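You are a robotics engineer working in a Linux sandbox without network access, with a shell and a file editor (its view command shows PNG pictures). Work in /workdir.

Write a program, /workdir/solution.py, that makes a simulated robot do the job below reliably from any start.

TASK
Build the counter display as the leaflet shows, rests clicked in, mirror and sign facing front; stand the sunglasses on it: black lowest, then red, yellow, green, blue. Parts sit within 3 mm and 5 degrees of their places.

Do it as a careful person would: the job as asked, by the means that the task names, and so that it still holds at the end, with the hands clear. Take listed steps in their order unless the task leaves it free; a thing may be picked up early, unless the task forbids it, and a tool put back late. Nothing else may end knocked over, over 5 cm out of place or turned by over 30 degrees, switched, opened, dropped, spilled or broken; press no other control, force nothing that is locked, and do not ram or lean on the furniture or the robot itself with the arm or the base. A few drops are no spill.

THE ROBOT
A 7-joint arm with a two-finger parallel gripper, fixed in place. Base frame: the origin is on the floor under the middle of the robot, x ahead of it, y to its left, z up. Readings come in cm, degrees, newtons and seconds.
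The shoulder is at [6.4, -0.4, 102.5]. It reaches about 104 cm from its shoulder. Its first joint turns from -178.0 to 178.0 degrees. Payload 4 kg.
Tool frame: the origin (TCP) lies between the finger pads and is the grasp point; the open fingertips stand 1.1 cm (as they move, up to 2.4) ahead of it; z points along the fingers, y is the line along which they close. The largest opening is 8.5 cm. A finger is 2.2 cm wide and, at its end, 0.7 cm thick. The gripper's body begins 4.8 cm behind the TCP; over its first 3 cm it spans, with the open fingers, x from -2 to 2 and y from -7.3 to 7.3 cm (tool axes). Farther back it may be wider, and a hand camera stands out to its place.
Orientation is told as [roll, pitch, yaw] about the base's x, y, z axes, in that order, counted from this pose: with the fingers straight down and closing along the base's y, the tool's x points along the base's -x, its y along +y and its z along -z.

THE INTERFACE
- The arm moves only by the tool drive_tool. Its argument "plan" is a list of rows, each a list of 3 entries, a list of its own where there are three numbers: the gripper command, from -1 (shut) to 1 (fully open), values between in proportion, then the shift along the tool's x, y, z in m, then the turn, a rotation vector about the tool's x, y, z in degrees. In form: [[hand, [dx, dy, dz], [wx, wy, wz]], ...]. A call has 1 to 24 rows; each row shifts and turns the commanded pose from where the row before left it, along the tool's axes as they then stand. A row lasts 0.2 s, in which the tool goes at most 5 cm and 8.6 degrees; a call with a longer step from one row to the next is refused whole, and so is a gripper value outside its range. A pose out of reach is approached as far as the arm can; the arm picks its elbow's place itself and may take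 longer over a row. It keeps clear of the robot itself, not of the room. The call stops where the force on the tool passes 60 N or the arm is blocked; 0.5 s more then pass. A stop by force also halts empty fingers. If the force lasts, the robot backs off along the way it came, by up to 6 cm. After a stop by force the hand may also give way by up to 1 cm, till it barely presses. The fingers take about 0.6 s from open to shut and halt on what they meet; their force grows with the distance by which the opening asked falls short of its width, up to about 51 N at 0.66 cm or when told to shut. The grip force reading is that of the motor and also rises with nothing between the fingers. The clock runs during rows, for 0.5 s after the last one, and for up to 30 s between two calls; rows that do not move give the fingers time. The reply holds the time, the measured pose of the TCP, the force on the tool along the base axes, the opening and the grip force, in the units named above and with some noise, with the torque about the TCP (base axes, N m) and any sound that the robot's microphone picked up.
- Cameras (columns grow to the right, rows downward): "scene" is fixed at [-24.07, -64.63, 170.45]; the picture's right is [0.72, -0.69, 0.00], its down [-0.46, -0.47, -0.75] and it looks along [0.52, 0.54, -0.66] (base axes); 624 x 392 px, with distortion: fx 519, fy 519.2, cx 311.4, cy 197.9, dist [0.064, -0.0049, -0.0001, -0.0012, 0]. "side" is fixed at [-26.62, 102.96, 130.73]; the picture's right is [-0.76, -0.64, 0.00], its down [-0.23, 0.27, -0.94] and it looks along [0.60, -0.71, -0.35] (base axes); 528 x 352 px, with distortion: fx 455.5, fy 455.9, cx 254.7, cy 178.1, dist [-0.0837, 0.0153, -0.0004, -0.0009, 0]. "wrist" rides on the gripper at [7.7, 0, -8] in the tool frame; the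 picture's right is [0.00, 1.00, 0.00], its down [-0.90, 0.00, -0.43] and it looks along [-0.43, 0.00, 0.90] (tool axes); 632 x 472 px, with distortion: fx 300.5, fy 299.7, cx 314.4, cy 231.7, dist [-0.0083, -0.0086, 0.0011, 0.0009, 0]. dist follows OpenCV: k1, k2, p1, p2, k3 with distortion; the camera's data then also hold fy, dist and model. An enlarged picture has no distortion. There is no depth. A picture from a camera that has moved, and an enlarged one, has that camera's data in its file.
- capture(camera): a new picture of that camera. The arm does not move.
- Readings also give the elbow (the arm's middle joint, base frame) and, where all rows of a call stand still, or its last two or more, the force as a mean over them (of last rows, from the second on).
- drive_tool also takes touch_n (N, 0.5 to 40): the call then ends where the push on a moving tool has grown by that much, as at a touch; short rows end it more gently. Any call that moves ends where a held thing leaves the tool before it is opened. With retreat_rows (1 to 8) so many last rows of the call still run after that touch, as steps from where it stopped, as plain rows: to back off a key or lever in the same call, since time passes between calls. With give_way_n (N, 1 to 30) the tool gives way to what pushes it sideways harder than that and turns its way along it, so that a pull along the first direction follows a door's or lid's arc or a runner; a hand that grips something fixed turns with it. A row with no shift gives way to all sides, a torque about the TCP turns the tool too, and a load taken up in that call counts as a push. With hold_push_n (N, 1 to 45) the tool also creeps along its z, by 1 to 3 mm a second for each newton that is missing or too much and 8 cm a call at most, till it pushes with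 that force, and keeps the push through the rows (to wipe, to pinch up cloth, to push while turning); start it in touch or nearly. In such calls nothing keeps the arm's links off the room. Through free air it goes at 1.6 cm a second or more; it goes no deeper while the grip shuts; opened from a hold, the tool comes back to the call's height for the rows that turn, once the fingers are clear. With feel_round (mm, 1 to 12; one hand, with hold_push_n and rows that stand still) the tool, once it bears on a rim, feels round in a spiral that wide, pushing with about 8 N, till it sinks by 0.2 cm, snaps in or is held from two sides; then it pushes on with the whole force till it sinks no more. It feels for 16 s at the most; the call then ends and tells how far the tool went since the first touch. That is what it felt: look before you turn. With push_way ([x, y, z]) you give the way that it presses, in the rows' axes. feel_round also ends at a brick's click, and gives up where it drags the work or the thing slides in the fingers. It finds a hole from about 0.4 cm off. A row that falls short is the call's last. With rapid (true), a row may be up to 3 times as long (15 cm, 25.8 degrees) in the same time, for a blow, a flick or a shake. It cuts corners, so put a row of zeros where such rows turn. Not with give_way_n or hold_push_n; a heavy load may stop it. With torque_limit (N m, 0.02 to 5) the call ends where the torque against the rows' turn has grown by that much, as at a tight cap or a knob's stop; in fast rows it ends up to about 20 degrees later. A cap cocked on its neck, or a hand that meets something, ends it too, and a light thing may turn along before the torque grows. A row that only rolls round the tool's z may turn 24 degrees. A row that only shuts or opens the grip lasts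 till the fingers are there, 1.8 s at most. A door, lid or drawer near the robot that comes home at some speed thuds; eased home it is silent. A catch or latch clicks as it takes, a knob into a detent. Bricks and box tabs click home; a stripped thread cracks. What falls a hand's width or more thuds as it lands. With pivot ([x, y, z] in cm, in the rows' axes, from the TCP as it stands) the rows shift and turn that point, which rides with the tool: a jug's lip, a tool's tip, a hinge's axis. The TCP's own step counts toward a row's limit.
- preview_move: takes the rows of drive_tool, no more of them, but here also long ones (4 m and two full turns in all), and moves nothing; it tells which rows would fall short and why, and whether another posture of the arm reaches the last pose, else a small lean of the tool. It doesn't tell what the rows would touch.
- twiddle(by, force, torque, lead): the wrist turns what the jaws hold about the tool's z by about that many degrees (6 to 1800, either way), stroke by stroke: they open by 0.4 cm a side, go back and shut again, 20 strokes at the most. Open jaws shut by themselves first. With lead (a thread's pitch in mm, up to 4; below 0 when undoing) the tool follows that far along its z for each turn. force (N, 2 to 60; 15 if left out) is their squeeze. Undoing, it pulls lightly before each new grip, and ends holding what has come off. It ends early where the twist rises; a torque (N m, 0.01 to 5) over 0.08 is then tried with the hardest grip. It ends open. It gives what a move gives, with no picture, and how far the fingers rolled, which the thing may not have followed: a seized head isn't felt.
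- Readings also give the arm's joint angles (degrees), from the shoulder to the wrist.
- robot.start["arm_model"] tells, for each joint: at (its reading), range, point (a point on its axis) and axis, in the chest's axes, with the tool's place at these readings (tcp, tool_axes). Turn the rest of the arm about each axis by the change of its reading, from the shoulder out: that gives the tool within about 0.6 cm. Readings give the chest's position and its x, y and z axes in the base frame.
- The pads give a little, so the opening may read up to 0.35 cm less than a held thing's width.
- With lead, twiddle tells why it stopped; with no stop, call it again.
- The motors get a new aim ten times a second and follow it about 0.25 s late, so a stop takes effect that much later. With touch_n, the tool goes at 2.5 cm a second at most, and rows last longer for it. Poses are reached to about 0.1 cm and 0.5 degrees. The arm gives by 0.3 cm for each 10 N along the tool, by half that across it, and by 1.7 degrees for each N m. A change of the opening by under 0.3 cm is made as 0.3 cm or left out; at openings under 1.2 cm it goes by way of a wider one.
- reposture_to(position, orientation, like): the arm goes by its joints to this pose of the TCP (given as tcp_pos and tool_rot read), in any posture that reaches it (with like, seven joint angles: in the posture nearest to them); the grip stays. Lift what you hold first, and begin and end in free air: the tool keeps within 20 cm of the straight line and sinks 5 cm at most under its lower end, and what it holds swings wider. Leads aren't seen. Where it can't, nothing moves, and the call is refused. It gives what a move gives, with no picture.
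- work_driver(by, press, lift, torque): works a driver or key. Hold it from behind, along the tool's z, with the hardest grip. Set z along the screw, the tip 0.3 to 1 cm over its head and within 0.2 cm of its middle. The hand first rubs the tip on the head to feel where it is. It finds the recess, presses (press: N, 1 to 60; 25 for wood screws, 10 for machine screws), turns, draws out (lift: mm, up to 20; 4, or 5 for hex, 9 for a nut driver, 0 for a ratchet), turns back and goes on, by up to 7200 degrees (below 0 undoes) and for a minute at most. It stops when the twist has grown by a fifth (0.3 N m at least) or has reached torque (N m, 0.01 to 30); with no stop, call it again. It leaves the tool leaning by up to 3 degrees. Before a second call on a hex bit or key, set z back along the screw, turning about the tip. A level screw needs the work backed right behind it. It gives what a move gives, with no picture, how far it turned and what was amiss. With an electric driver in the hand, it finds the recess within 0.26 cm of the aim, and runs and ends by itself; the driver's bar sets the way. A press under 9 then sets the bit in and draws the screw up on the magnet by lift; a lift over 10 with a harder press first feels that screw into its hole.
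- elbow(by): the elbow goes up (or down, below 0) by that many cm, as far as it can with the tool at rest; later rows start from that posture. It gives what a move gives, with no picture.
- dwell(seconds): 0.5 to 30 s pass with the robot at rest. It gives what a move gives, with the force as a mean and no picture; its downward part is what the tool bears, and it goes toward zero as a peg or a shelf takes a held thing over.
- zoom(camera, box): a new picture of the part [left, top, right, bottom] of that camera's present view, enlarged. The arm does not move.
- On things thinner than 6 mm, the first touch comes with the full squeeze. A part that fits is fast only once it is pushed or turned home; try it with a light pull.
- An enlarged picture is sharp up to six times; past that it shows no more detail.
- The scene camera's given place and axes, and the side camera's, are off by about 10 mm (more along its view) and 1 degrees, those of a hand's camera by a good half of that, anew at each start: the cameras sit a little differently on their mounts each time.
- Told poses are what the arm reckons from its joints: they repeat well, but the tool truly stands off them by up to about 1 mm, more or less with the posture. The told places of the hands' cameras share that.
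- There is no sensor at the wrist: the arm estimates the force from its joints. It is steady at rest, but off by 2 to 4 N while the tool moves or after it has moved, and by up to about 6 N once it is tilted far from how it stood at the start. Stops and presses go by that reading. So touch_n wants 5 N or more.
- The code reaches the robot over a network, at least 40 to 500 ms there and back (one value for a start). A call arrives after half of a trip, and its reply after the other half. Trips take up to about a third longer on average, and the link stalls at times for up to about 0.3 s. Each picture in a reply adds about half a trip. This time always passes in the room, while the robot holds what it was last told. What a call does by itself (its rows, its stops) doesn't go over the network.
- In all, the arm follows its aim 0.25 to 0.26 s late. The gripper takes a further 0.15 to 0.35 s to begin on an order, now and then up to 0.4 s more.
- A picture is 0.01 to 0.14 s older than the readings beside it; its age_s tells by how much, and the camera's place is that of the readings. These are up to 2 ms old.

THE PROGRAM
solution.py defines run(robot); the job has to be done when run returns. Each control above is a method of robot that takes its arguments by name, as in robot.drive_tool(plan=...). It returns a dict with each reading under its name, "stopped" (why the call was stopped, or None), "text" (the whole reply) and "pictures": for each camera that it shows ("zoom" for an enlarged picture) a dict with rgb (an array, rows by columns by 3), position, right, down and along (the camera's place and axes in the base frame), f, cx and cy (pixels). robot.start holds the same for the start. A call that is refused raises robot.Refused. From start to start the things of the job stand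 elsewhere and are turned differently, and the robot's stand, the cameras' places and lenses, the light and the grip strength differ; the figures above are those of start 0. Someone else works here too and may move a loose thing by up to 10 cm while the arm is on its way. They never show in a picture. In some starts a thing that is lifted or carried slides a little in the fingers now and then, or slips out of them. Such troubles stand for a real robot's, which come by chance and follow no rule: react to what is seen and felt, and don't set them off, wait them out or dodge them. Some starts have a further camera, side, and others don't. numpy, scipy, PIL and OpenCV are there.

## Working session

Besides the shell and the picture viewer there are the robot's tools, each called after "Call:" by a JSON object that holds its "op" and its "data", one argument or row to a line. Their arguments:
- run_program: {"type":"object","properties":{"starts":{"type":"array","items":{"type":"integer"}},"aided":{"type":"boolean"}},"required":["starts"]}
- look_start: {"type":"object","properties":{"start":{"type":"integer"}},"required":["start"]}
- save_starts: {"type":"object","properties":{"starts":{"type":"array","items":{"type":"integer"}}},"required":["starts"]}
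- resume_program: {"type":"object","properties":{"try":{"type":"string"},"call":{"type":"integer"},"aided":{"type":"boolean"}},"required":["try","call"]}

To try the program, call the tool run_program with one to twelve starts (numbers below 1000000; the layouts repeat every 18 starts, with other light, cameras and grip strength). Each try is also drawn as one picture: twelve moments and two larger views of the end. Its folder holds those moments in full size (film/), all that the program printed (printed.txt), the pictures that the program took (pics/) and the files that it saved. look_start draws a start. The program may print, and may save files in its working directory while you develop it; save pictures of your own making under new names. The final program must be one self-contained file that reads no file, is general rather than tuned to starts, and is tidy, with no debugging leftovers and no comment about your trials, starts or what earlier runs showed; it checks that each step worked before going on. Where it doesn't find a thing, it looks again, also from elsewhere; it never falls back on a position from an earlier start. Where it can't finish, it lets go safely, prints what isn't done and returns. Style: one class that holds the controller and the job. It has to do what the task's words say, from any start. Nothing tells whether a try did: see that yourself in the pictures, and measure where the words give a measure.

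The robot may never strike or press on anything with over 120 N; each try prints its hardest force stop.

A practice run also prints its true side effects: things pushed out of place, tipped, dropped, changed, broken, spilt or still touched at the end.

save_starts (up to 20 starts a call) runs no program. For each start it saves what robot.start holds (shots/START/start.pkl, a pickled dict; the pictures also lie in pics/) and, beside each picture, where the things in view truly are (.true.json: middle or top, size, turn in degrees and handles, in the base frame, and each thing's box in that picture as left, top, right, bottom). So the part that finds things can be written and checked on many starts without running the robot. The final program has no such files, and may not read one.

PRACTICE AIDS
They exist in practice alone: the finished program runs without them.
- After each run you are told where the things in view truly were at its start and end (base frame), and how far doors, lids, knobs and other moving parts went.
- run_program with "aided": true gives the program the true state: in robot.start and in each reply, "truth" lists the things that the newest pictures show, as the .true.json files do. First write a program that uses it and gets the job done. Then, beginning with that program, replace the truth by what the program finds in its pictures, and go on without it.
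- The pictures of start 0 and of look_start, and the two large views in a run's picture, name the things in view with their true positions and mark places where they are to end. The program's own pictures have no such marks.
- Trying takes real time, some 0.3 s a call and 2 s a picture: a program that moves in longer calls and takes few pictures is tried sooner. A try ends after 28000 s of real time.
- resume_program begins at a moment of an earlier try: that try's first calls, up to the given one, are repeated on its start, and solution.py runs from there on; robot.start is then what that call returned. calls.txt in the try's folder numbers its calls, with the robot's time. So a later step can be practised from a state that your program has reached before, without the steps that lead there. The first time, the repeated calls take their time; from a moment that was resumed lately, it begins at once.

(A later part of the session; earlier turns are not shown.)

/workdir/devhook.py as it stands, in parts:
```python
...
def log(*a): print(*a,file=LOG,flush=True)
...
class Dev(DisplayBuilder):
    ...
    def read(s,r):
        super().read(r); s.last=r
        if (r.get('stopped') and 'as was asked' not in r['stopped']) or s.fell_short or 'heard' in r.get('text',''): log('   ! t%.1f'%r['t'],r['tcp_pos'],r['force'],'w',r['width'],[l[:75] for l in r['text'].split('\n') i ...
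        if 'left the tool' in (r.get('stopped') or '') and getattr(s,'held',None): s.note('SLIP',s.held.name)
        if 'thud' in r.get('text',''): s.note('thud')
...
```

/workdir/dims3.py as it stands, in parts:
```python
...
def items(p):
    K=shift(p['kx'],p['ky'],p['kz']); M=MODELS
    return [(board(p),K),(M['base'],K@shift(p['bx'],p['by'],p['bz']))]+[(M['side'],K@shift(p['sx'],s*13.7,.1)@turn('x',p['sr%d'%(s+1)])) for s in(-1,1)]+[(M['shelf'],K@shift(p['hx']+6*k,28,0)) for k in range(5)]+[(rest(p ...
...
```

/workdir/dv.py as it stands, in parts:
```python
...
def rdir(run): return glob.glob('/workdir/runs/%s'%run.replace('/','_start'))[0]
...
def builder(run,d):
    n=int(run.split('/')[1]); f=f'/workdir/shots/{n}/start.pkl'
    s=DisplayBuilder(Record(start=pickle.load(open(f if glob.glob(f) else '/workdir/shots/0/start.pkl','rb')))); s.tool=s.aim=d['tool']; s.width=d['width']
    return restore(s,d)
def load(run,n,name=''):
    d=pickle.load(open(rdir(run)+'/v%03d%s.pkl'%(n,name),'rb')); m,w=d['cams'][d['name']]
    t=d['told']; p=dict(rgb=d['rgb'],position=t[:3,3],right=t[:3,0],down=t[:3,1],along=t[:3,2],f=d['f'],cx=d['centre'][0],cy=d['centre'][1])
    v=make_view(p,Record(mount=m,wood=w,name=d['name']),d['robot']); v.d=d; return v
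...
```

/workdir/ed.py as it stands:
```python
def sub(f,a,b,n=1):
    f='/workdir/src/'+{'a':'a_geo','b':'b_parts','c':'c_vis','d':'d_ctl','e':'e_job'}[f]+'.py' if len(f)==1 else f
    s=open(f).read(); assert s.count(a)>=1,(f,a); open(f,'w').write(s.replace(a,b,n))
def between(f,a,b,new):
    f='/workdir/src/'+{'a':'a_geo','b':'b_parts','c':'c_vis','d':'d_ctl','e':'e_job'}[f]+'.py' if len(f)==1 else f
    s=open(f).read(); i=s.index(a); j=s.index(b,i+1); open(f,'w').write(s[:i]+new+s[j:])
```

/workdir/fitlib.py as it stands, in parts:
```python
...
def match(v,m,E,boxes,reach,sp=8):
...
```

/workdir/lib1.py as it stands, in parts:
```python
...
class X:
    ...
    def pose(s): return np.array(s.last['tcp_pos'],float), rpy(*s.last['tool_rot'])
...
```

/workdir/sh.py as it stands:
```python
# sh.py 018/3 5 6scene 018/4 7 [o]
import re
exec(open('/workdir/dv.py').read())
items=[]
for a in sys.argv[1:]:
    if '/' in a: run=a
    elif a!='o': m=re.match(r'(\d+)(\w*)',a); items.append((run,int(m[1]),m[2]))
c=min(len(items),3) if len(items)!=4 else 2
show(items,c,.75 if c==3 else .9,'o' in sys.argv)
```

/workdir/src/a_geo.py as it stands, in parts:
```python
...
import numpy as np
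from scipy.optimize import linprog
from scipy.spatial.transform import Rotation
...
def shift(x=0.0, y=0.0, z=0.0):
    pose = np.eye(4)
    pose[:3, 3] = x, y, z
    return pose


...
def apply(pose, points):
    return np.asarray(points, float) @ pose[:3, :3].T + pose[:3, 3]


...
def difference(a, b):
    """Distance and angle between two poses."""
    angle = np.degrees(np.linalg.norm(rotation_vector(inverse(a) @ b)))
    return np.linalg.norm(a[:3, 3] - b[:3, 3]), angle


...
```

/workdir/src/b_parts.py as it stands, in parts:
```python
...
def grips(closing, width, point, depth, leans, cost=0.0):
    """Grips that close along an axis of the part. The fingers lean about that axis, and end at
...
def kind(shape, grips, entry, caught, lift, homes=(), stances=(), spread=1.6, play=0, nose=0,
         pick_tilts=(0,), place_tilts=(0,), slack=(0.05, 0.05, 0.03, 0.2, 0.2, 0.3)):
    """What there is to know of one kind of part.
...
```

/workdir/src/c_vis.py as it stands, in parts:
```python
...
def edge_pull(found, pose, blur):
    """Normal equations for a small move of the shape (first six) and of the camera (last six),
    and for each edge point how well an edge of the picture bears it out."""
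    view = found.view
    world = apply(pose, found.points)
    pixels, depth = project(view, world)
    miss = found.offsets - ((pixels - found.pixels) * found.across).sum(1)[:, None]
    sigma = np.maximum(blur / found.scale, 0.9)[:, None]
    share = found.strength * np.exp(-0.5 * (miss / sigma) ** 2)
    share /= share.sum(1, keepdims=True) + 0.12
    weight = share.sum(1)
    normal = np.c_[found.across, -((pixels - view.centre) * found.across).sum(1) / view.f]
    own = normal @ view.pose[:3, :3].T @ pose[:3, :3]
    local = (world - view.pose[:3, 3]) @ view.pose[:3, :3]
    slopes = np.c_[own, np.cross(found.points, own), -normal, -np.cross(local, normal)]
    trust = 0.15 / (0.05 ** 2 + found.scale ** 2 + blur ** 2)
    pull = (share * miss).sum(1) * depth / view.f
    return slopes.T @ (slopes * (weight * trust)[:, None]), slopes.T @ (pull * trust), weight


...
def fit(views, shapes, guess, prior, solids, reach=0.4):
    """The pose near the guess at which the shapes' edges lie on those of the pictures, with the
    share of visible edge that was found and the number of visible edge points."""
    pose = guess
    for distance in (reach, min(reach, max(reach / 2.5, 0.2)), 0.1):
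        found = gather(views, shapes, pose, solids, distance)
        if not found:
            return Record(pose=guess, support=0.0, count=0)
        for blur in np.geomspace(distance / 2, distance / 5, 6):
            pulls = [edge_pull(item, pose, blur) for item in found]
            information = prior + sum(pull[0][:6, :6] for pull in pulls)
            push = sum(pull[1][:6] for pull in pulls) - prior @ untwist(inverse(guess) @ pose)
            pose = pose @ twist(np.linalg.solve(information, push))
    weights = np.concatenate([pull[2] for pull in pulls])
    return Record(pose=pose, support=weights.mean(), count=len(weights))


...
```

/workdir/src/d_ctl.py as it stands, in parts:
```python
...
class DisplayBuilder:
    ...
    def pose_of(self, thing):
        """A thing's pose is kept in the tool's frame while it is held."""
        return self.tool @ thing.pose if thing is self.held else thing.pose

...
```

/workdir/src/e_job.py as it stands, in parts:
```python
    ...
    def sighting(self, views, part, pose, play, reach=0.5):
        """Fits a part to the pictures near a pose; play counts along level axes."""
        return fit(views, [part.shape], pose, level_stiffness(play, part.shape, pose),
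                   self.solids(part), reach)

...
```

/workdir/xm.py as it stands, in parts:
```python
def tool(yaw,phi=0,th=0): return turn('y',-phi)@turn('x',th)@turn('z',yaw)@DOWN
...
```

```bash
cd /workdir && grep "stock shelf" runs/018_start1/log.txt | head -5; grep -v "far s\|stock" runs/018_start1/log.txt | sed -n '/MOVE.*shelf 2/,$p' | cut -c1-180 | head -52
```

```text
  stock shelf  [-9.49 27.99 0.04 | -0.0 -0.0 0.0]
  stock shelf  [-15.49 28.00 0.04 | -0.0 0.0 -0.0]
  stock shelf  [2.52 27.99 0.00 | -0.0 0.0 0.1]
  stock shelf  [-3.50 28.00 0.05 | -0.0 0.0 0.1]
  stock shelf  [9.78 31.09 0.01 | -0.0 0.0 -177.4]
MOVE t176 c119 shelf 2 from [2.52 27.99 0.00 | -0.0 0.0 0.1] grip 3 [0.   0.   0.22] dir [ 0.  0. -1.] cam [-0. -1.  0.] tilts 0 0 cost 0.0 
   v24 t181 c121 q [  44   59   17   51  -16   71 -120] w 4.64
   seen True 0.71 0.58 240 [0.00 0.09 0.01 | 0.1 0.0 -0.1] TRUE[-0.03  0.08 -0.  ] y-90 t0
   picked False w 4.18 F [0.6 0.7 0.1]
MOVE t195 c130 shelf 2 from [2.52 28.08 0.01 | 0.0 0.0 -0.1] grip 3 [0.   0.   0.22] dir [ 0.  0. -1.] cam [0. 1. 0.] tilts 0 0 cost 0.0 
   v25 t202 c133 q [ 31  60 -19  50  17  72  44] w 4.64
   seen True 0.54 0.42 243 [0.64 0.09 0.00 | -0.1 0.0 0.8] TRUE[-0.07 -2.71 -0.01] y-89 t0
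   picked False w 4.64 F [ 0.9 -1.2  0.1]
MOVE t202 c133 shelf 2 from [3.16 28.17 0.01 | -0.0 0.0 0.8] grip 3 [0.   0.   0.22] dir [ 0.  0. -1.] cam [0. 1. 0.] tilts 0 0 cost 0.0 
   v26 t203 c135 q [ 31  62 -19  47  17  74  45] w 4.64
   seen True 0.53 0.40 242 [0.00 0.03 0.00 | -0.1 0.0 -0.0] TRUE[-0.07 -2.74 -0.01] y-89 t0
   picked True w 2.99 F [ 3.2 -1.7 -1. ]
   v27 t216 c142 q [  0  37 -23  86  16  60  63] w 2.99
   disp True 0.69 852 [-0.01 -0.03 0.03 | 0.0 0.0 -0.0] TRUE[-0.09  0.08  0.  ] y-90 t0 TRUE[-0.08  0.06 -0.02] y-90 t0
   held True 0.48 0.48 585 [0.12 -0.00 0.05 | 0.2 -0.2 -0.2] slid [0.12 -0.04 0.07 | 0.3 -0.3 -0.1] TRUE[-0.11 -2.77  0.07] y-90 t0
   v28 t218 c146 q [  0  38 -23  88  16  57  63] w 2.99
   disp True 0.71 863 [-0.01 -0.01 -0.03 | 0.0 0.0 0.0] TRUE[-0.09  0.09  0.02] y-90 t0 TRUE[-0.08  0.07 -0.  ] y-90 t0
   held True 0.48 0.48 598 [-0.01 -0.00 -0.02 | 0.1 0.1 -0.1] slid [-0.01 -0.12 -0.02 | 0.1 0.1 -0.0] TRUE[-0.03 -2.73 -0.01] y-90 t1
   ! t230.7 [55.28, 12.0, 82.75] [0.8, -0.8, -1.7] w 2.99 ['stopped in row 4: it sank and bears again, or is held from two sides; the c']
   lowered left -3.51 F [-0.1  0.6  0.2] lat [ 0.19 -0.36]
   v29 t236 c155 q [  9  39 -18  86  22  61  55] w 4.21
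   disp True 0.68 939 [-0.00 -0.02 0.01 | 0.0 0.0 0.0] TRUE[-0.1   0.1   0.01] y-90 t0 TRUE[-0.09  0.06 -0.02] y-90 t1
   seated False 0.21 655 [-0.06 -0.03 -0.03 | -1.8 0.5 0.4] 0.22 647 [-0.01 0.10 0.50 | -1.0 -0.0 0.1] TRUE[-0.08 -0.61 -3.04] y-90 t26
MOVE t236 c157 shelf 2 from [-0.12 0.07 8.84 | 0.0 0.0 -0.0] grip 3 [0.   0.   0.22] dir [ 0.  0. -1.] cam [0. 1. 0.] tilts 0 0 cost 0.0 
   v30 t239 c159 q [  0  35 -23  85  15  63  64] w 4.61
   seen True 0.47 0.28 240 [0.29 -0.12 0.04 | -0.3 -0.0 -2.2] TRUE[-0.38 -0.49 -3.08] y-90 t26
   picked False w 4.1 F [ 2.  -1.2 -1.8]
MOVE t250 c165 shelf 2 from [0.17 -0.05 8.88 | -0.3 -0.0 -2.2] grip 3 [0.   0.   0.41] dir [ 0.   -0.17 -0.98] cam [-0. -1.  0.] tilts 0 0 cost 0.8 
   v31 t257 c168 q [  37   38   28   80   -8   68 -103] w 4.64
   seen True 0.41 0.29 238 [-0.05 0.23 -0.00 | -0.1 0.0 -0.2] TRUE[-0.34 -0.73 -3.08] y-90 t26
   picked False w 4.1 F [ 1.2  0.9 -0.2]
MOVE t267 c172 shelf 2 from [0.14 0.18 8.88 | -0.3 -0.0 -2.4] grip 3 [0.   0.   0.41] dir [ 0.   -0.17 -0.98] cam [ 0.  1. -0.] tilts 0 0 cost 0.8 
   v32 t274 c175 q [ 12  38 -17  79  21  71  54] w 4.64
   seen True 0.41 0.24 261 [0.16 0.10 -0.01 | -0.0 0.0 -0.9] TRUE[-0.51 -0.82 -3.07] y-90 t26
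   picked False w 4.07 F [ 1.8 -0.1 -1.7]
MOVE t284 c180 shelf 2 from [0.30 0.27 8.87 | -0.3 0.0 -3.3] grip 3 [0.   0.   0.41] dir [ 0.    0.17 -0.98] cam [-0. -1. -0.] tilts 0 0 cost 0.8 
   v33 t292 c183 q [ 19  33  19  88 -23  61 -85] w 4.64
   seen False 0.33 0.27 261 [-0.11 -0.20 0.01 | 0.0 -0.0 0.5] TRUE[-0.51 -0.82 -3.07] y-90 t26
   picked False w 4.64 F [ 0.4  0.2 -0.9]
MOVE t292 c183 shelf 2 from [-3.50 28.00 0.05 | -0.0 0.0 0.1] grip 3 [0.   0.   0.22] dir [ 0.  0. -1.] cam [-0. -1.  0.] tilts 0 0 cost 0.0 
   v34 t295 c185 q [  50   53   20   66  -18   64 -120] w 4.64
   seen True 0.79 0.63 238 [-0.03 0.08 -0.02 | -0.0 0.0 -0.2] TRUE[ 0.02  0.08 -0.03] y-90 t0
   picked True w 2.99 F [ 3.1 -4.2 -2.9]
   v35 t306 c190 q [ 27  36  22  88 -15  60 -91] w 2.99
   disp True 0.65 904 [-0.06 0.01 -0.01 | 0.0 0.0 -0.0] TRUE[-0.03  0.07  0.02] y-90 t0 TRUE[-0.06  0.06 -0.01] y-90 t1
   held True 0.74 0.74 582 [0.05 -0.07 0.05 | 0.1 -0.3 -0.0] slid [0.05 -0.08 0.06 | 0.1 -0.3 -0.0] TRUE[ 0.02  0.09 -0.04] y-89 t0
   v36 t308 c194 q [ 28  37  22  89 -15  58 -92] w 2.99
   disp True 0.71 882 [-0.00 0.01 -0.01 | 0.0 0.0 -0.0] TRUE[-0.02  0.04  0.03] y-90 t0 TRUE[-0.05  0.05 -0.  ] y-90 t0
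   held True 0.75 0.75 604 [-0.01 -0.02 -0.04 | -0.8 -0.1 0.1] slid [-0.01 -0.02 -0.05 | -0.8 -0.1 0.0] TRUE[-0.05  0.09  0.01] y-90 t1
   lowered left 0.84 F [-2.7  3.2  4.8] lat [-0.03 -0.02]
   v37 t334 c205 q [ 27  37  22  89 -16  57 -91] w 2.99
   disp True 0.58 900 [-0.12 -0.10 0.06 | 0.0 0.0 0.0] TRUE[0.14 0.17 0.67] y-90 t2 TRUE[-0.02  0.05 -0.06] y-90 t1
```

```bash
cd /workdir && sed -n 120,133p runs/018_start1/calls.txt | cut -c1-260; ls runs/018_start1 | grep -v pkl; python3 sh.py 018/1 24 25 26 27 o
```

```text
120 181.1 s drive_tool
121 181.2 s zoom
122 184.3 s drive_tool
123 185.3 s drive_tool
124 186.3 s drive_tool
125 187.6 s drive_tool
126 188.6 s drive_tool
127 189.6 s drive_tool
128 190.7 s drive_tool
129 191.9 s drive_tool
130 194.8 s drive_tool
131 200.3 s drive_tool
132 201.8 s drive_tool
133 201.9 s zoom
calls.txt
film
film.png
log.txt
pics
printed.txt
solution.py
```

View /workdir/v/a.png

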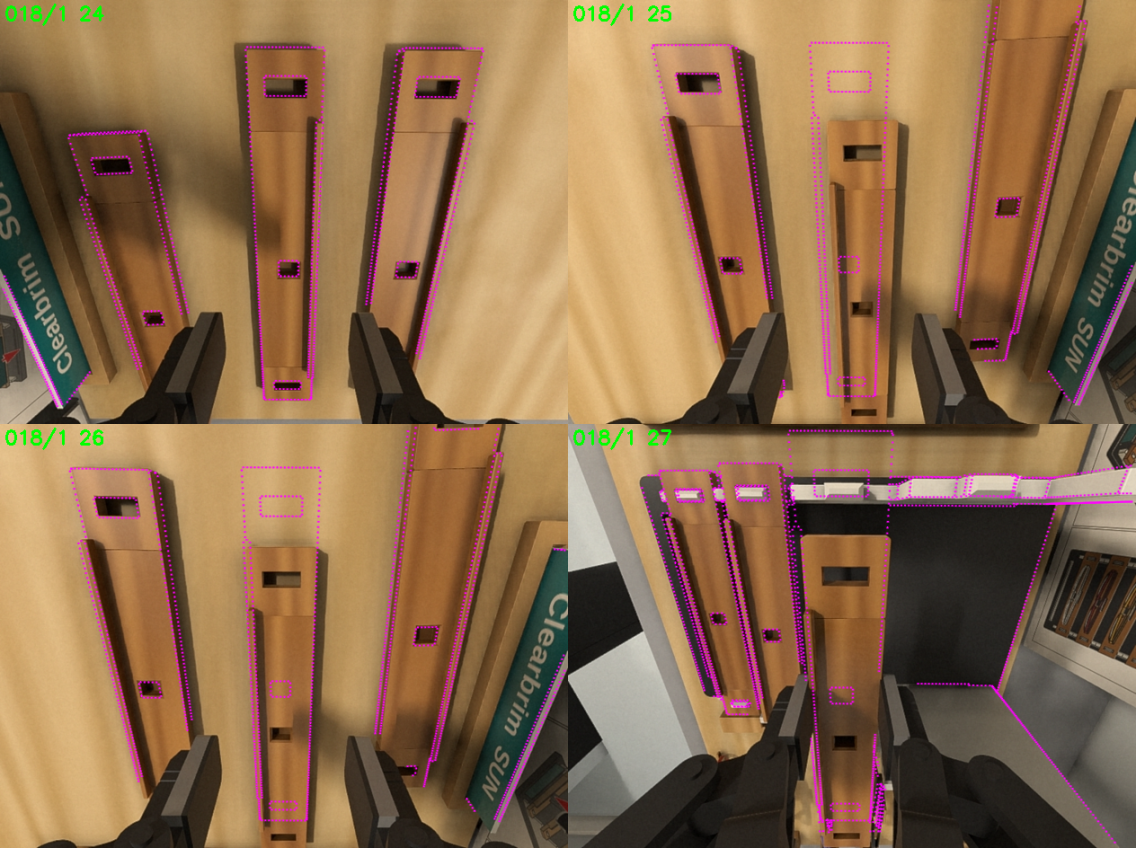

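```bash
cd /workdir && for s in 2 4; do grep -v "far s\|stock\|disp \|held " runs/018_start$s/log.txt | grep -B4 -A9 "picked False" | cut -c1-170 | head -24; echo; done; grep "stock shelf" runs/018_start2/log.txt
```

```text
   seated True 0.64 529 [0.10 -0.00 -0.12 | -0.1 -0.0 -0.2] 0.51 557 [0.01 0.08 0.46 | -0.2 -0.5 -0.4] TRUE[-0.04 -0.09 -0.16] y-90 t0
MOVE t136 c79 shelf 0 from [-9.36 28.08 0.07 | -0.1 -0.0 1.4] grip 3 [0.   0.   0.22] dir [ 0.  0. -1.] cam [-0. -1.  0.] tilts 0 0 cost 0.0 
   v19 t142 c81 q [  61   39   31  101  -26   48 -107] w 4.61
   seen True 0.65 0.48 244 [-0.34 -0.12 0.03 | 0.2 -0.0 -1.4] TRUE[-0.02 -0.03 -0.21] y-90 t0
   picked False w 4.12 F [ 0.3 -1.6 -0.5]
MOVE t153 c86 shelf 0 from [-9.69 27.95 0.10 | 0.1 -0.0 -0.0] grip 3 [0.   0.   0.22] dir [ 0.  0. -1.] cam [0. 1. 0.] tilts 0 0 cost 0.0 
   v20 t160 c89 q [ 29  38 -19 100  16  45  34] w 4.61
   seen False 0.11 0.08 242 [-0.05 0.02 -0.00 | -0.0 0.0 178.1] TRUE[1.68 2.87 0.59] y-98 t90
   picked False w 4.61 F [-0.4 -1.7 -1.1]
MOVE t160 c89 shelf 0 from [-3.47 28.10 0.01 | 0.0 -0.1 -180.0] grip 3 [0.   0.   0.22] dir [ 0.  0. -1.] cam [-0. -1.  0.] tilts 0 0 cost 0.0 
   v21 t162 c91 q [ 25  42 -19  89  16  51  40] w 4.61
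   seen True 0.84 0.61 242 [0.08 -0.10 0.05 | -0.2 -0.0 180.0] TRUE[-0.17 -0.27 -0.16] y-90 t0
   picked False w 4.61 F [ 1.7 -2.2 -0.7]
MOVE t162 c91 shelf 0 from [-3.55 28.20 0.06 | -0.2 0.1 0.0] grip 3 [0.   0.   0.22] dir [ 0.  0. -1.] cam [-0. -1.  0.] tilts 0 0 cost 0.0 
   v22 t169 c94 q [  55   43   30   90  -25   54 -107] w 4.61
   seen True 0.75 0.62 247 [-0.13 -0.22 0.05 | 0.3 0.0 -0.0] TRUE[-0.04 -0.05 -0.22] y-90 t0
   picked True w 3.01 F [ 0.4 -1.5 -1.4]
   v23 t182 c101 q [ 29  26  32 123 -22  37 -71] w 3.01
   v24 t185 c105 q [ 27  28  30 124 -25  34 -69] w 3.01
   lowered left 0.06 F [ 1.3 -0.9  1.5] lat [-0.01  0.02]
   v25 t198 c115 q [ 32  24  36 122 -21  40 -73] w 4.25
   seated True 0.78 682 [0.03 0.02 0.04 | 0.1 -0.3 -0.0] 0.71 734 [0.01 0.03 0.07 | 0.3 -0.0 0.0] TRUE[-0.02  0.01 -0.23] y-90 t0

   seated True 0.78 705 [-0.02 -0.05 -0.03 | 0.2 -1.0 -0.0] 0.57 748 [-0.07 -0.02 0.40 | 3.0 1.9 -0.0] TRUE[ 0.02  0.09 -0.06] y-89 t0
MOVE t160 c101 shelf 1 from [-3.46 28.02 0.03 | 0.0 -0.1 -179.9] grip 3 [0.   0.   0.22] dir [ 0.  0. -1.] cam [-0. -1.  0.] tilts 0 0 cost 0.0 
   v20 t168 c104 q [ 38  49 -13  75  11  58  38] w 4.63
   seen True 0.85 0.67 241 [0.07 0.05 -0.01 | -0.1 0.0 179.9] TRUE[ 0.11  0.04 -0.06] y-90 t0
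   picked False w 4.63 F [ 0.5 -1.4  1.3]
MOVE t168 c104 shelf 1 from [-3.53 27.97 0.02 | -0.1 0.1 -0.0] grip 3 [0.   0.   0.22] dir [ 0.  0. -1.] cam [-0. -1.  0.] tilts 0 0 cost 0.0 
   v21 t175 c107 q [  61   50   32   76  -27   62 -116] w 4.63
   seen True 0.81 0.64 242 [0.08 0.01 0.01 | 0.1 0.0 -0.0] TRUE[ 0.03  0.03 -0.07] y-90 t0
   picked True w 2.99 F [ 0.6 -3.9 -2.9]
   v22 t187 c114 q [ 42  30  35 110 -22  48 -85] w 2.99
   v23 t189 c118 q [ 41  31  34 110 -24  46 -84] w 2.99
   lowered left 0.02 F [-2.  -1.4  3.1] lat [0.06 0.01]
   v24 t200 c128 q [ 44  28  37 108 -21  51 -86] w 4.24
   seated True 0.78 729 [0.02 0.01 -0.01 | 0.2 -0.5 0.0] 0.60 831 [-0.05 0.02 0.13 | 1.2 2.5 0.1] TRUE[ 0.03  0.08 -0.06] y-89 t0

  stock shelf  [-9.36 28.08 0.07 | -0.1 -0.0 1.4]
  stock shelf  [-3.47 28.10 0.01 | 0.0 -0.1 -180.0]
  stock shelf  [-15.54 28.09 -0.03 | -0.0 -0.0 0.0]
  stock shelf  [8.51 28.11 0.01 | -0.0 -0.1 -0.0]
  stock shelf  [2.49 28.10 -0.00 | -0.0 0.0 0.0]
  stock shelf  None
  stock shelf  None
```

```bash
cd /workdir && grep "stock shelf" runs/018_start13/log.txt | head -5;  grep -v "far s\|stock\|disp \|held " runs/018_start13/log.txt | sed -n '/MOVE.*shelf 0/,$p' | cut -c1-170 | head -42; grep "stock shelf" runs/018_start8/log.txt
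```

```text
  stock shelf  [-9.17 27.98 0.01 | 0.0 -0.0 2.2]
  stock shelf  [2.45 27.97 -0.00 | 0.0 0.0 179.9]
  stock shelf  [-15.50 27.98 0.04 | 0.0 0.0 0.0]
  stock shelf  [-4.40 24.77 0.02 | -0.0 0.0 2.8]
  stock shelf  [8.50 27.97 -0.01 | -0.0 -0.1 -0.1]
MOVE t117 c69 shelf 0 from [2.45 27.97 -0.00 | 0.0 0.0 179.9] grip 3 [0.   0.   0.22] dir [ 0.  0. -1.] cam [-0. -1.  0.] tilts 0 0 cost 0.0 
   v16 t123 c71 q [ 27  72 -16  22  15  86  57] w 4.6
   seen True 0.83 0.64 239 [-0.05 0.08 -0.01 | -0.0 0.0 -179.9] TRUE[-0.01 -0.02  0.02] y-90 t0
   picked False w 4.6 F [-1.   0.3 -0.5]
MOVE t123 c71 shelf 0 from [2.49 27.89 -0.01 | -0.0 -0.0 0.0] grip 3 [0.   0.   0.22] dir [ 0.  0. -1.] cam [-0. -1.  0.] tilts 0 0 cost 0.0 
   v17 t131 c74 q [  30   72    4   21   -4   87 -119] w 4.6
   seen True 0.71 0.59 240 [0.13 0.08 0.02 | 0.1 0.0 -0.1] TRUE[-0.14 -0.1  -0.  ] y-90 t0
   picked True w 3.0 F [-0.2  0.8 -1.8]
   v18 t142 c79 q [ 10  39   1  92  -1  49 -98] w 3.0
   v19 t146 c83 q [  9  40   0  92   0  47 -99] w 3.0
   lowered left -0.02 F [-0.5 -0.8  2.9] lat [ 0.03 -0.02]
   v20 t159 c93 q [  9  38   1  90   0  53 -98] w 3.91
   seated True 0.77 697 [-0.01 -0.02 -0.04 | 0.2 -0.2 0.1] 0.55 681 [-0.06 -0.01 0.24 | 2.1 3.4 0.2] TRUE[-0.14 -0.12 -0.02] y-90 t0
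MOVE t159 c95 shelf 1 from [-15.50 27.98 0.04 | 0.0 0.0 0.0] grip 3 [0.   0.   0.22] dir [ 0.  0. -1.] cam [-0. -1.  0.] tilts 0 0 cost 0.0 
   v21 t164 c97 q [  40   47    2   77   -2   56 -128] w 4.64
   seen False 0.29 0.12 293 [-0.29 -0.27 -0.01 | 0.0 0.0 179.8] TRUE[ 2.08  2.1  -0.03] y-88 t0
   picked False w 4.64 F [ 1.1 -0.2 -1. ]
MOVE t164 c97 shelf 1 from [-4.40 24.77 0.02 | -0.0 0.0 2.8] grip 3 [0.   0.   0.22] dir [ 0.  0. -1.] cam [-0. -1.  0.] tilts 0 0 cost 1.8 
   v22 t166 c99 q [  30   56    0   57    0   67 -118] w 4.64
   seen True 0.75 0.62 241 [0.11 0.02 0.02 | 0.1 0.0 -0.1] TRUE[-0.12 -0.12 -0.04] y-87 t0
   picked True w 3.0 F [-0.3  0.1 -1.6]
   v23 t177 c104 q [  9  41   2  80  -1  58 -97] w 3.0
   v24 t180 c108 q [  8  43   0  80   0  58 -97] w 3.0
   lowered left -0.03 F [-0.8  0.4  1.9] lat [ 0.01 -0.03]
   v25 t191 c116 q [  8  41   1  77  -1  63 -97] w 4.24
   seated True 0.77 731 [-0.00 -0.05 -0.03 | 0.2 -0.6 0.1] 0.54 714 [-0.03 -0.03 0.34 | 2.8 2.1 0.0] TRUE[-0.07 -0.06  0.02] y-90 t0
MOVE t191 c118 shelf 2 from [-9.17 27.98 0.01 | 0.0 -0.0 2.2] grip 3 [0.   0.   0.22] dir [ 0.  0. -1.] cam [-0. -1.  0.] tilts 0 0 cost 0.0 
   v26 t196 c120 q [  36   53    1   64   -1   63 -122] w 4.64
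   seen True 0.73 0.54 244 [-0.24 0.02 0.02 | 0.1 -0.0 -2.2] TRUE[-0.11 -0.1  -0.03] y-90 t0
   picked False w 4.12 F [-1.3  0.6 -0.9]
MOVE t211 c128 shelf 2 from [-9.41 27.98 0.03 | 0.1 -0.0 -0.0] grip 3 [0.   0.   0.22] dir [ 0.  0. -1.] cam [0. 1. 0.] tilts 0 0 cost 0.0 
   v27 t220 c132 q [ 29  53 -14  64  13  64  47] w 4.64
   seen True 0.78 0.59 239 [-0.12 -0.09 -0.01 | -0.0 0.0 0.0] TRUE[ 0.01 -0.01 -0.02] y-90 t0
   picked False w 4.12 F [ 0.3  0.1 -1.3]
MOVE t234 c140 shelf 2 from [-9.53 27.89 0.03 | 0.1 -0.0 -0.0] grip 3 [0.   0.   0.41] dir [ 0.   -0.17 -0.98] cam [-0. -1.  0.] tilts 0 0 cost 0.8 
   v28 t242 c143 q [  52   60   32   53  -19   77 -118] w 4.64
   seen True 0.78 0.60 243 [0.13 0.12 0.01 | 0.0 0.0 -0.0] TRUE[-0.12 -0.13 -0.03] y-90 t0
   picked False w 4.12 F [-0.7  0.8 -1.7]
MOVE t256 c151 shelf 2 from [-9.40 28.02 0.03 | 0.1 -0.0 -0.0] grip 3 [0.   0.   0.41] dir [ 0.   -0.17 -0.98] cam [ 0.  1. -0.] tilts 0 0 cost 0.8 
   v29 t263 c154 q [38 59 -6 51 13 78 45] w 4.64
   seen True 0.72 0.56 252 [-0.11 -0.13 -0.02 | -0.0 0.0 0.1] TRUE[-0.   -0.   -0.01] y-90 t0
   picked False w 4.16 F [-1.7  0.9 -1.7]
  stock shelf  [-10.71 25.28 0.07 | 0.0 0.0 168.7]
  stock shelf  [2.50 27.96 0.04 | 0.0 0.0 -0.0]
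  stock shelf  [-18.02 26.56 -0.08 | 0.1 -24.1 0.3]
  stock shelf  [-3.52 27.97 0.07 | -0.0 0.0 0.0]
  stock shelf  [8.48 27.96 0.07 | -0.0 -0.0 -0.1]
  stock shelf  [-18.04 26.56 -0.11 | 0.0 -24.1 0.4]
  stock shelf  [-18.06 26.58 -0.13 | -0.0 -24.1 0.4]
```

```bash
cd /workdir && sed -n 80,88p runs/018_start2/calls.txt | tr '\n' ';'; python3 sh.py 018/2 19 20 018/13 21 26 o
```

```text
80 142.5 s drive_tool;81 142.7 s zoom;82 145.9 s drive_tool;83 147.0 s drive_tool;84 148.1 s drive_tool;85 149.6 s drive_tool;86 152.6 s drive_tool;87 158.2 s drive_tool;88 159.7 s drive_tool;
```

View /workdir/v/a.png

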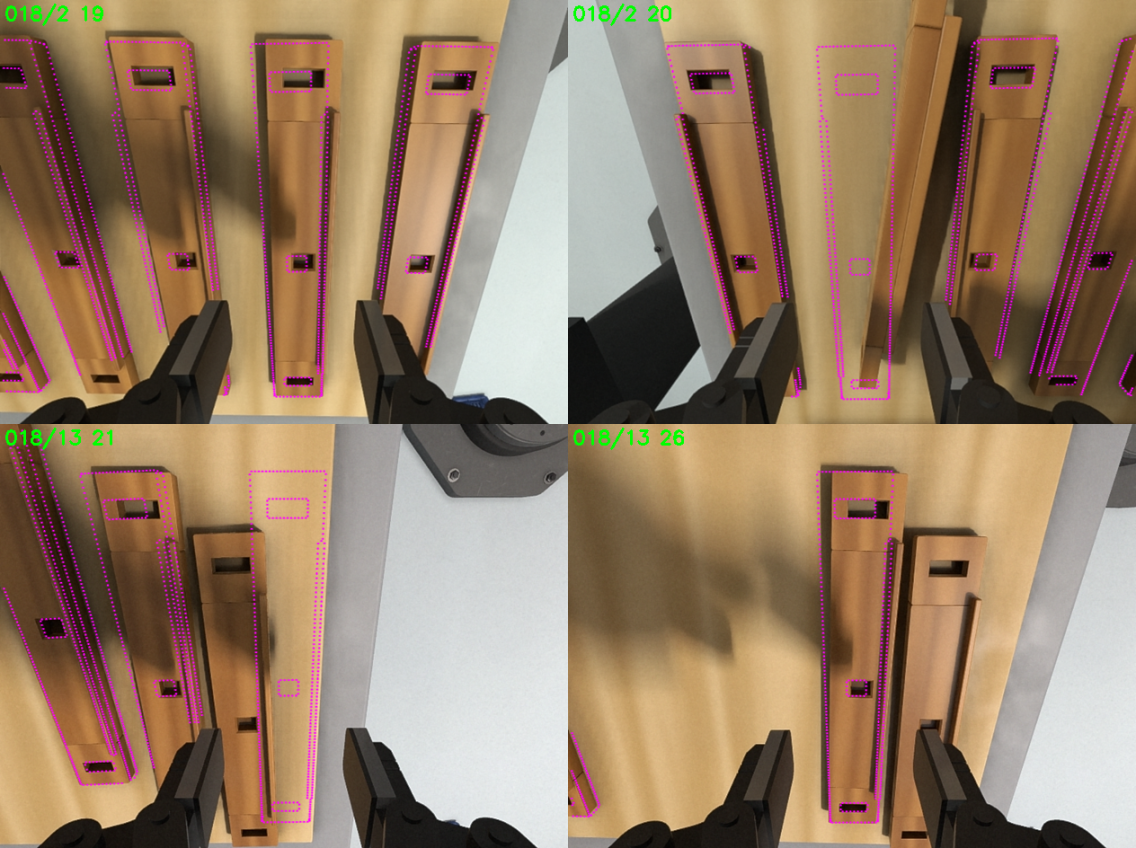

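```bash
cd /workdir
python3 - <<'E'
from ed import *
sub('c','''    return slopes.T @ (slopes * (weight * trust)[:, None]), slopes.T @ (pull * trust), weight
''','''    return slopes.T @ (slopes * (weight * trust)[:, None]), slopes.T @ (pull * trust), weight, own
''')
sub('c','''    weights = np.concatenate([pull[2] for pull in pulls])
    return Record(pose=pose, support=weights.mean(), count=len(weights))
''','''    weights, normals = (np.concatenate([pull[index] for pull in pulls]) for index in (2, 3))
    normals /= np.linalg.norm(normals, axis=1, keepdims=True)
    weakest = eigvalsh(normals.T * weights @ normals + 2 * weights.mean() * np.eye(3),
                       normals.T @ normals + 2 * np.eye(3))[0]
    return Record(pose=pose, support=weights.mean(), weakest=weakest, count=len(weights))
''')
sub('c','support=0.0, count=0','support=0.0, weakest=0.0, count=0')
sub('a','from scipy.optimize','from scipy.linalg import eigvalsh\nfrom scipy.optimize')
E
cat > t4.py <<'E'
exec(open('/workdir/dv.py').read())
import re,collections
rng=np.random.default_rng(0)
R=collections.defaultdict(list)
for run in sys.argv[1:]:
    L=open(rdir(run)+'/log.txt').read().split('\n'); name=None; n=None; cnt=collections.Counter()
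    for l in L:
        if l.startswith('MOVE'): name=l.split()[3]
        m=re.match(r'   v(\d+)',l)
        if m: n=int(m[1])
        m=re.match(r'   (seen|held|seated) .*TRUE\[(.*?)\]',l) or re.match(r'   (seen|held|seated) ',l)
        if not m or not name: continue
        if m.lastindex==2 and np.abs(np.array(m[2].split(),float)).max()>.5: continue
        cnt[name,m[1]]+=1
        if cnt[name,m[1]]>4: continue
        v=load(run,n); s=builder(run,v.d)
        ray=v.pose[:3,2]
        if m[1]=='held': p=s.held
        else:
            c=[p for p in s.parts if p.name==name and p.pose is not None and (m[1]=='seen' or p.place)]
            p=min(c,key=lambda p:np.linalg.norm(apply(p.pose,p.kind.grips[0].contact)-s.tool[:3,3]))
        f=s.sighting([v],p,s.pose_of(p),(.4,.4,.08,.5,1,3),.7)
        bad=[]
        for d in ((0,1.8,0),(0,-2.7,0),(1.5,0,0),(-1.2,1.2,0)):
            g=s.sighting([v],p,s.pose_of(p)@shift(*d),(.4,.4,.08,.5,1,3),.7)
            if difference(g.pose,f.pose)[0]>.5: bad.append((g.support,g.weakest))
        R[name,m[1]].append((f.support,f.weakest,f.count,*np.max(bad,0)))
for k,r in R.items():
    r=np.array(r); print(k,len(r),'true sup %.2f/%.2f weak %.2f/%.2f cnt %d | false sup %.2f/%.2f weak %.2f/%.2f'%(r[:,0].min(),np.median(r[:,0]),r[:,1].min(),np.median(r[:,1]),r[:,2].min(),np.median(r[:,3]),r[:,3].max(),np.median(r[:,4]),r[:,4].max()))
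E
time python3 t4.py 018/0 018/4 018/1 018/2 018/8 018/13
```

```text
('side', 'seen') 12 true sup 0.63/0.71 weak 0.29/0.43 cnt 161 | false sup 0.65/0.74 weak 0.29/0.47
('side', 'held') 24 true sup 0.60/0.68 weak 0.26/0.38 cnt 155 | false sup 0.52/0.66 weak 0.23/0.39
('side', 'seated') 12 true sup 0.59/0.68 weak 0.30/0.40 cnt 167 | false sup 0.62/0.69 weak 0.31/0.41
('shelf', 'seen') 24 true sup 0.61/0.71 weak 0.55/0.66 cnt 238 | false sup 0.57/0.64 weak 0.25/0.31
('shelf', 'held') 24 true sup 0.76/0.81 weak 0.69/0.78 cnt 172 | false sup 0.61/0.67 weak 0.26/0.30
('shelf', 'seated') 21 true sup 0.83/0.85 weak 0.67/0.79 cnt 219 | false sup 0.65/0.68 weak 0.26/0.32
('rest', 'seen') 8 true sup 0.62/0.65 weak 0.47/0.49 cnt 227 | false sup 0.21/0.31 weak 0.11/0.16
('rest', 'held') 8 true sup 0.51/0.59 weak 0.40/0.51 cnt 80 | false sup 0.32/0.34 weak 0.19/0.24
('rest', 'seated') 8 true sup 0.55/0.59 weak 0.44/0.49 cnt 139 | false sup 0.24/0.38 weak 0.13/0.19
('sign', 'seen') 2 true sup 0.84/0.86 weak 0.66/0.73 cnt 132 | false sup 0.71/0.72 weak 0.49/0.50
('sign', 'held') 4 true sup 0.69/0.72 weak 0.49/0.61 cnt 50 | false sup 0.51/0.53 weak 0.29/0.31
('sign', 'seated') 2 true sup 0.72/0.74 weak 0.72/0.74 cnt 110 | false sup 0.60/0.61 weak 0.38/0.44
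('mirror', 'seen') 8 true sup 0.71/0.73 weak 0.41/0.48 cnt 143 | false sup 0.71/0.77 weak 0.46/0.51
('mirror', 'held') 8 true sup 0.56/0.67 weak 0.36/0.53 cnt 64 | false sup 0.62/0.70 weak 0.32/0.37
('mirror', 'seated') 8 true sup 0.68/0.71 weak 0.45/0.57 cnt 123 | false sup 0.66/0.73 weak 0.37/0.44
real	0m25.717s
user	0m24.653s
sys	0m0.485s
```

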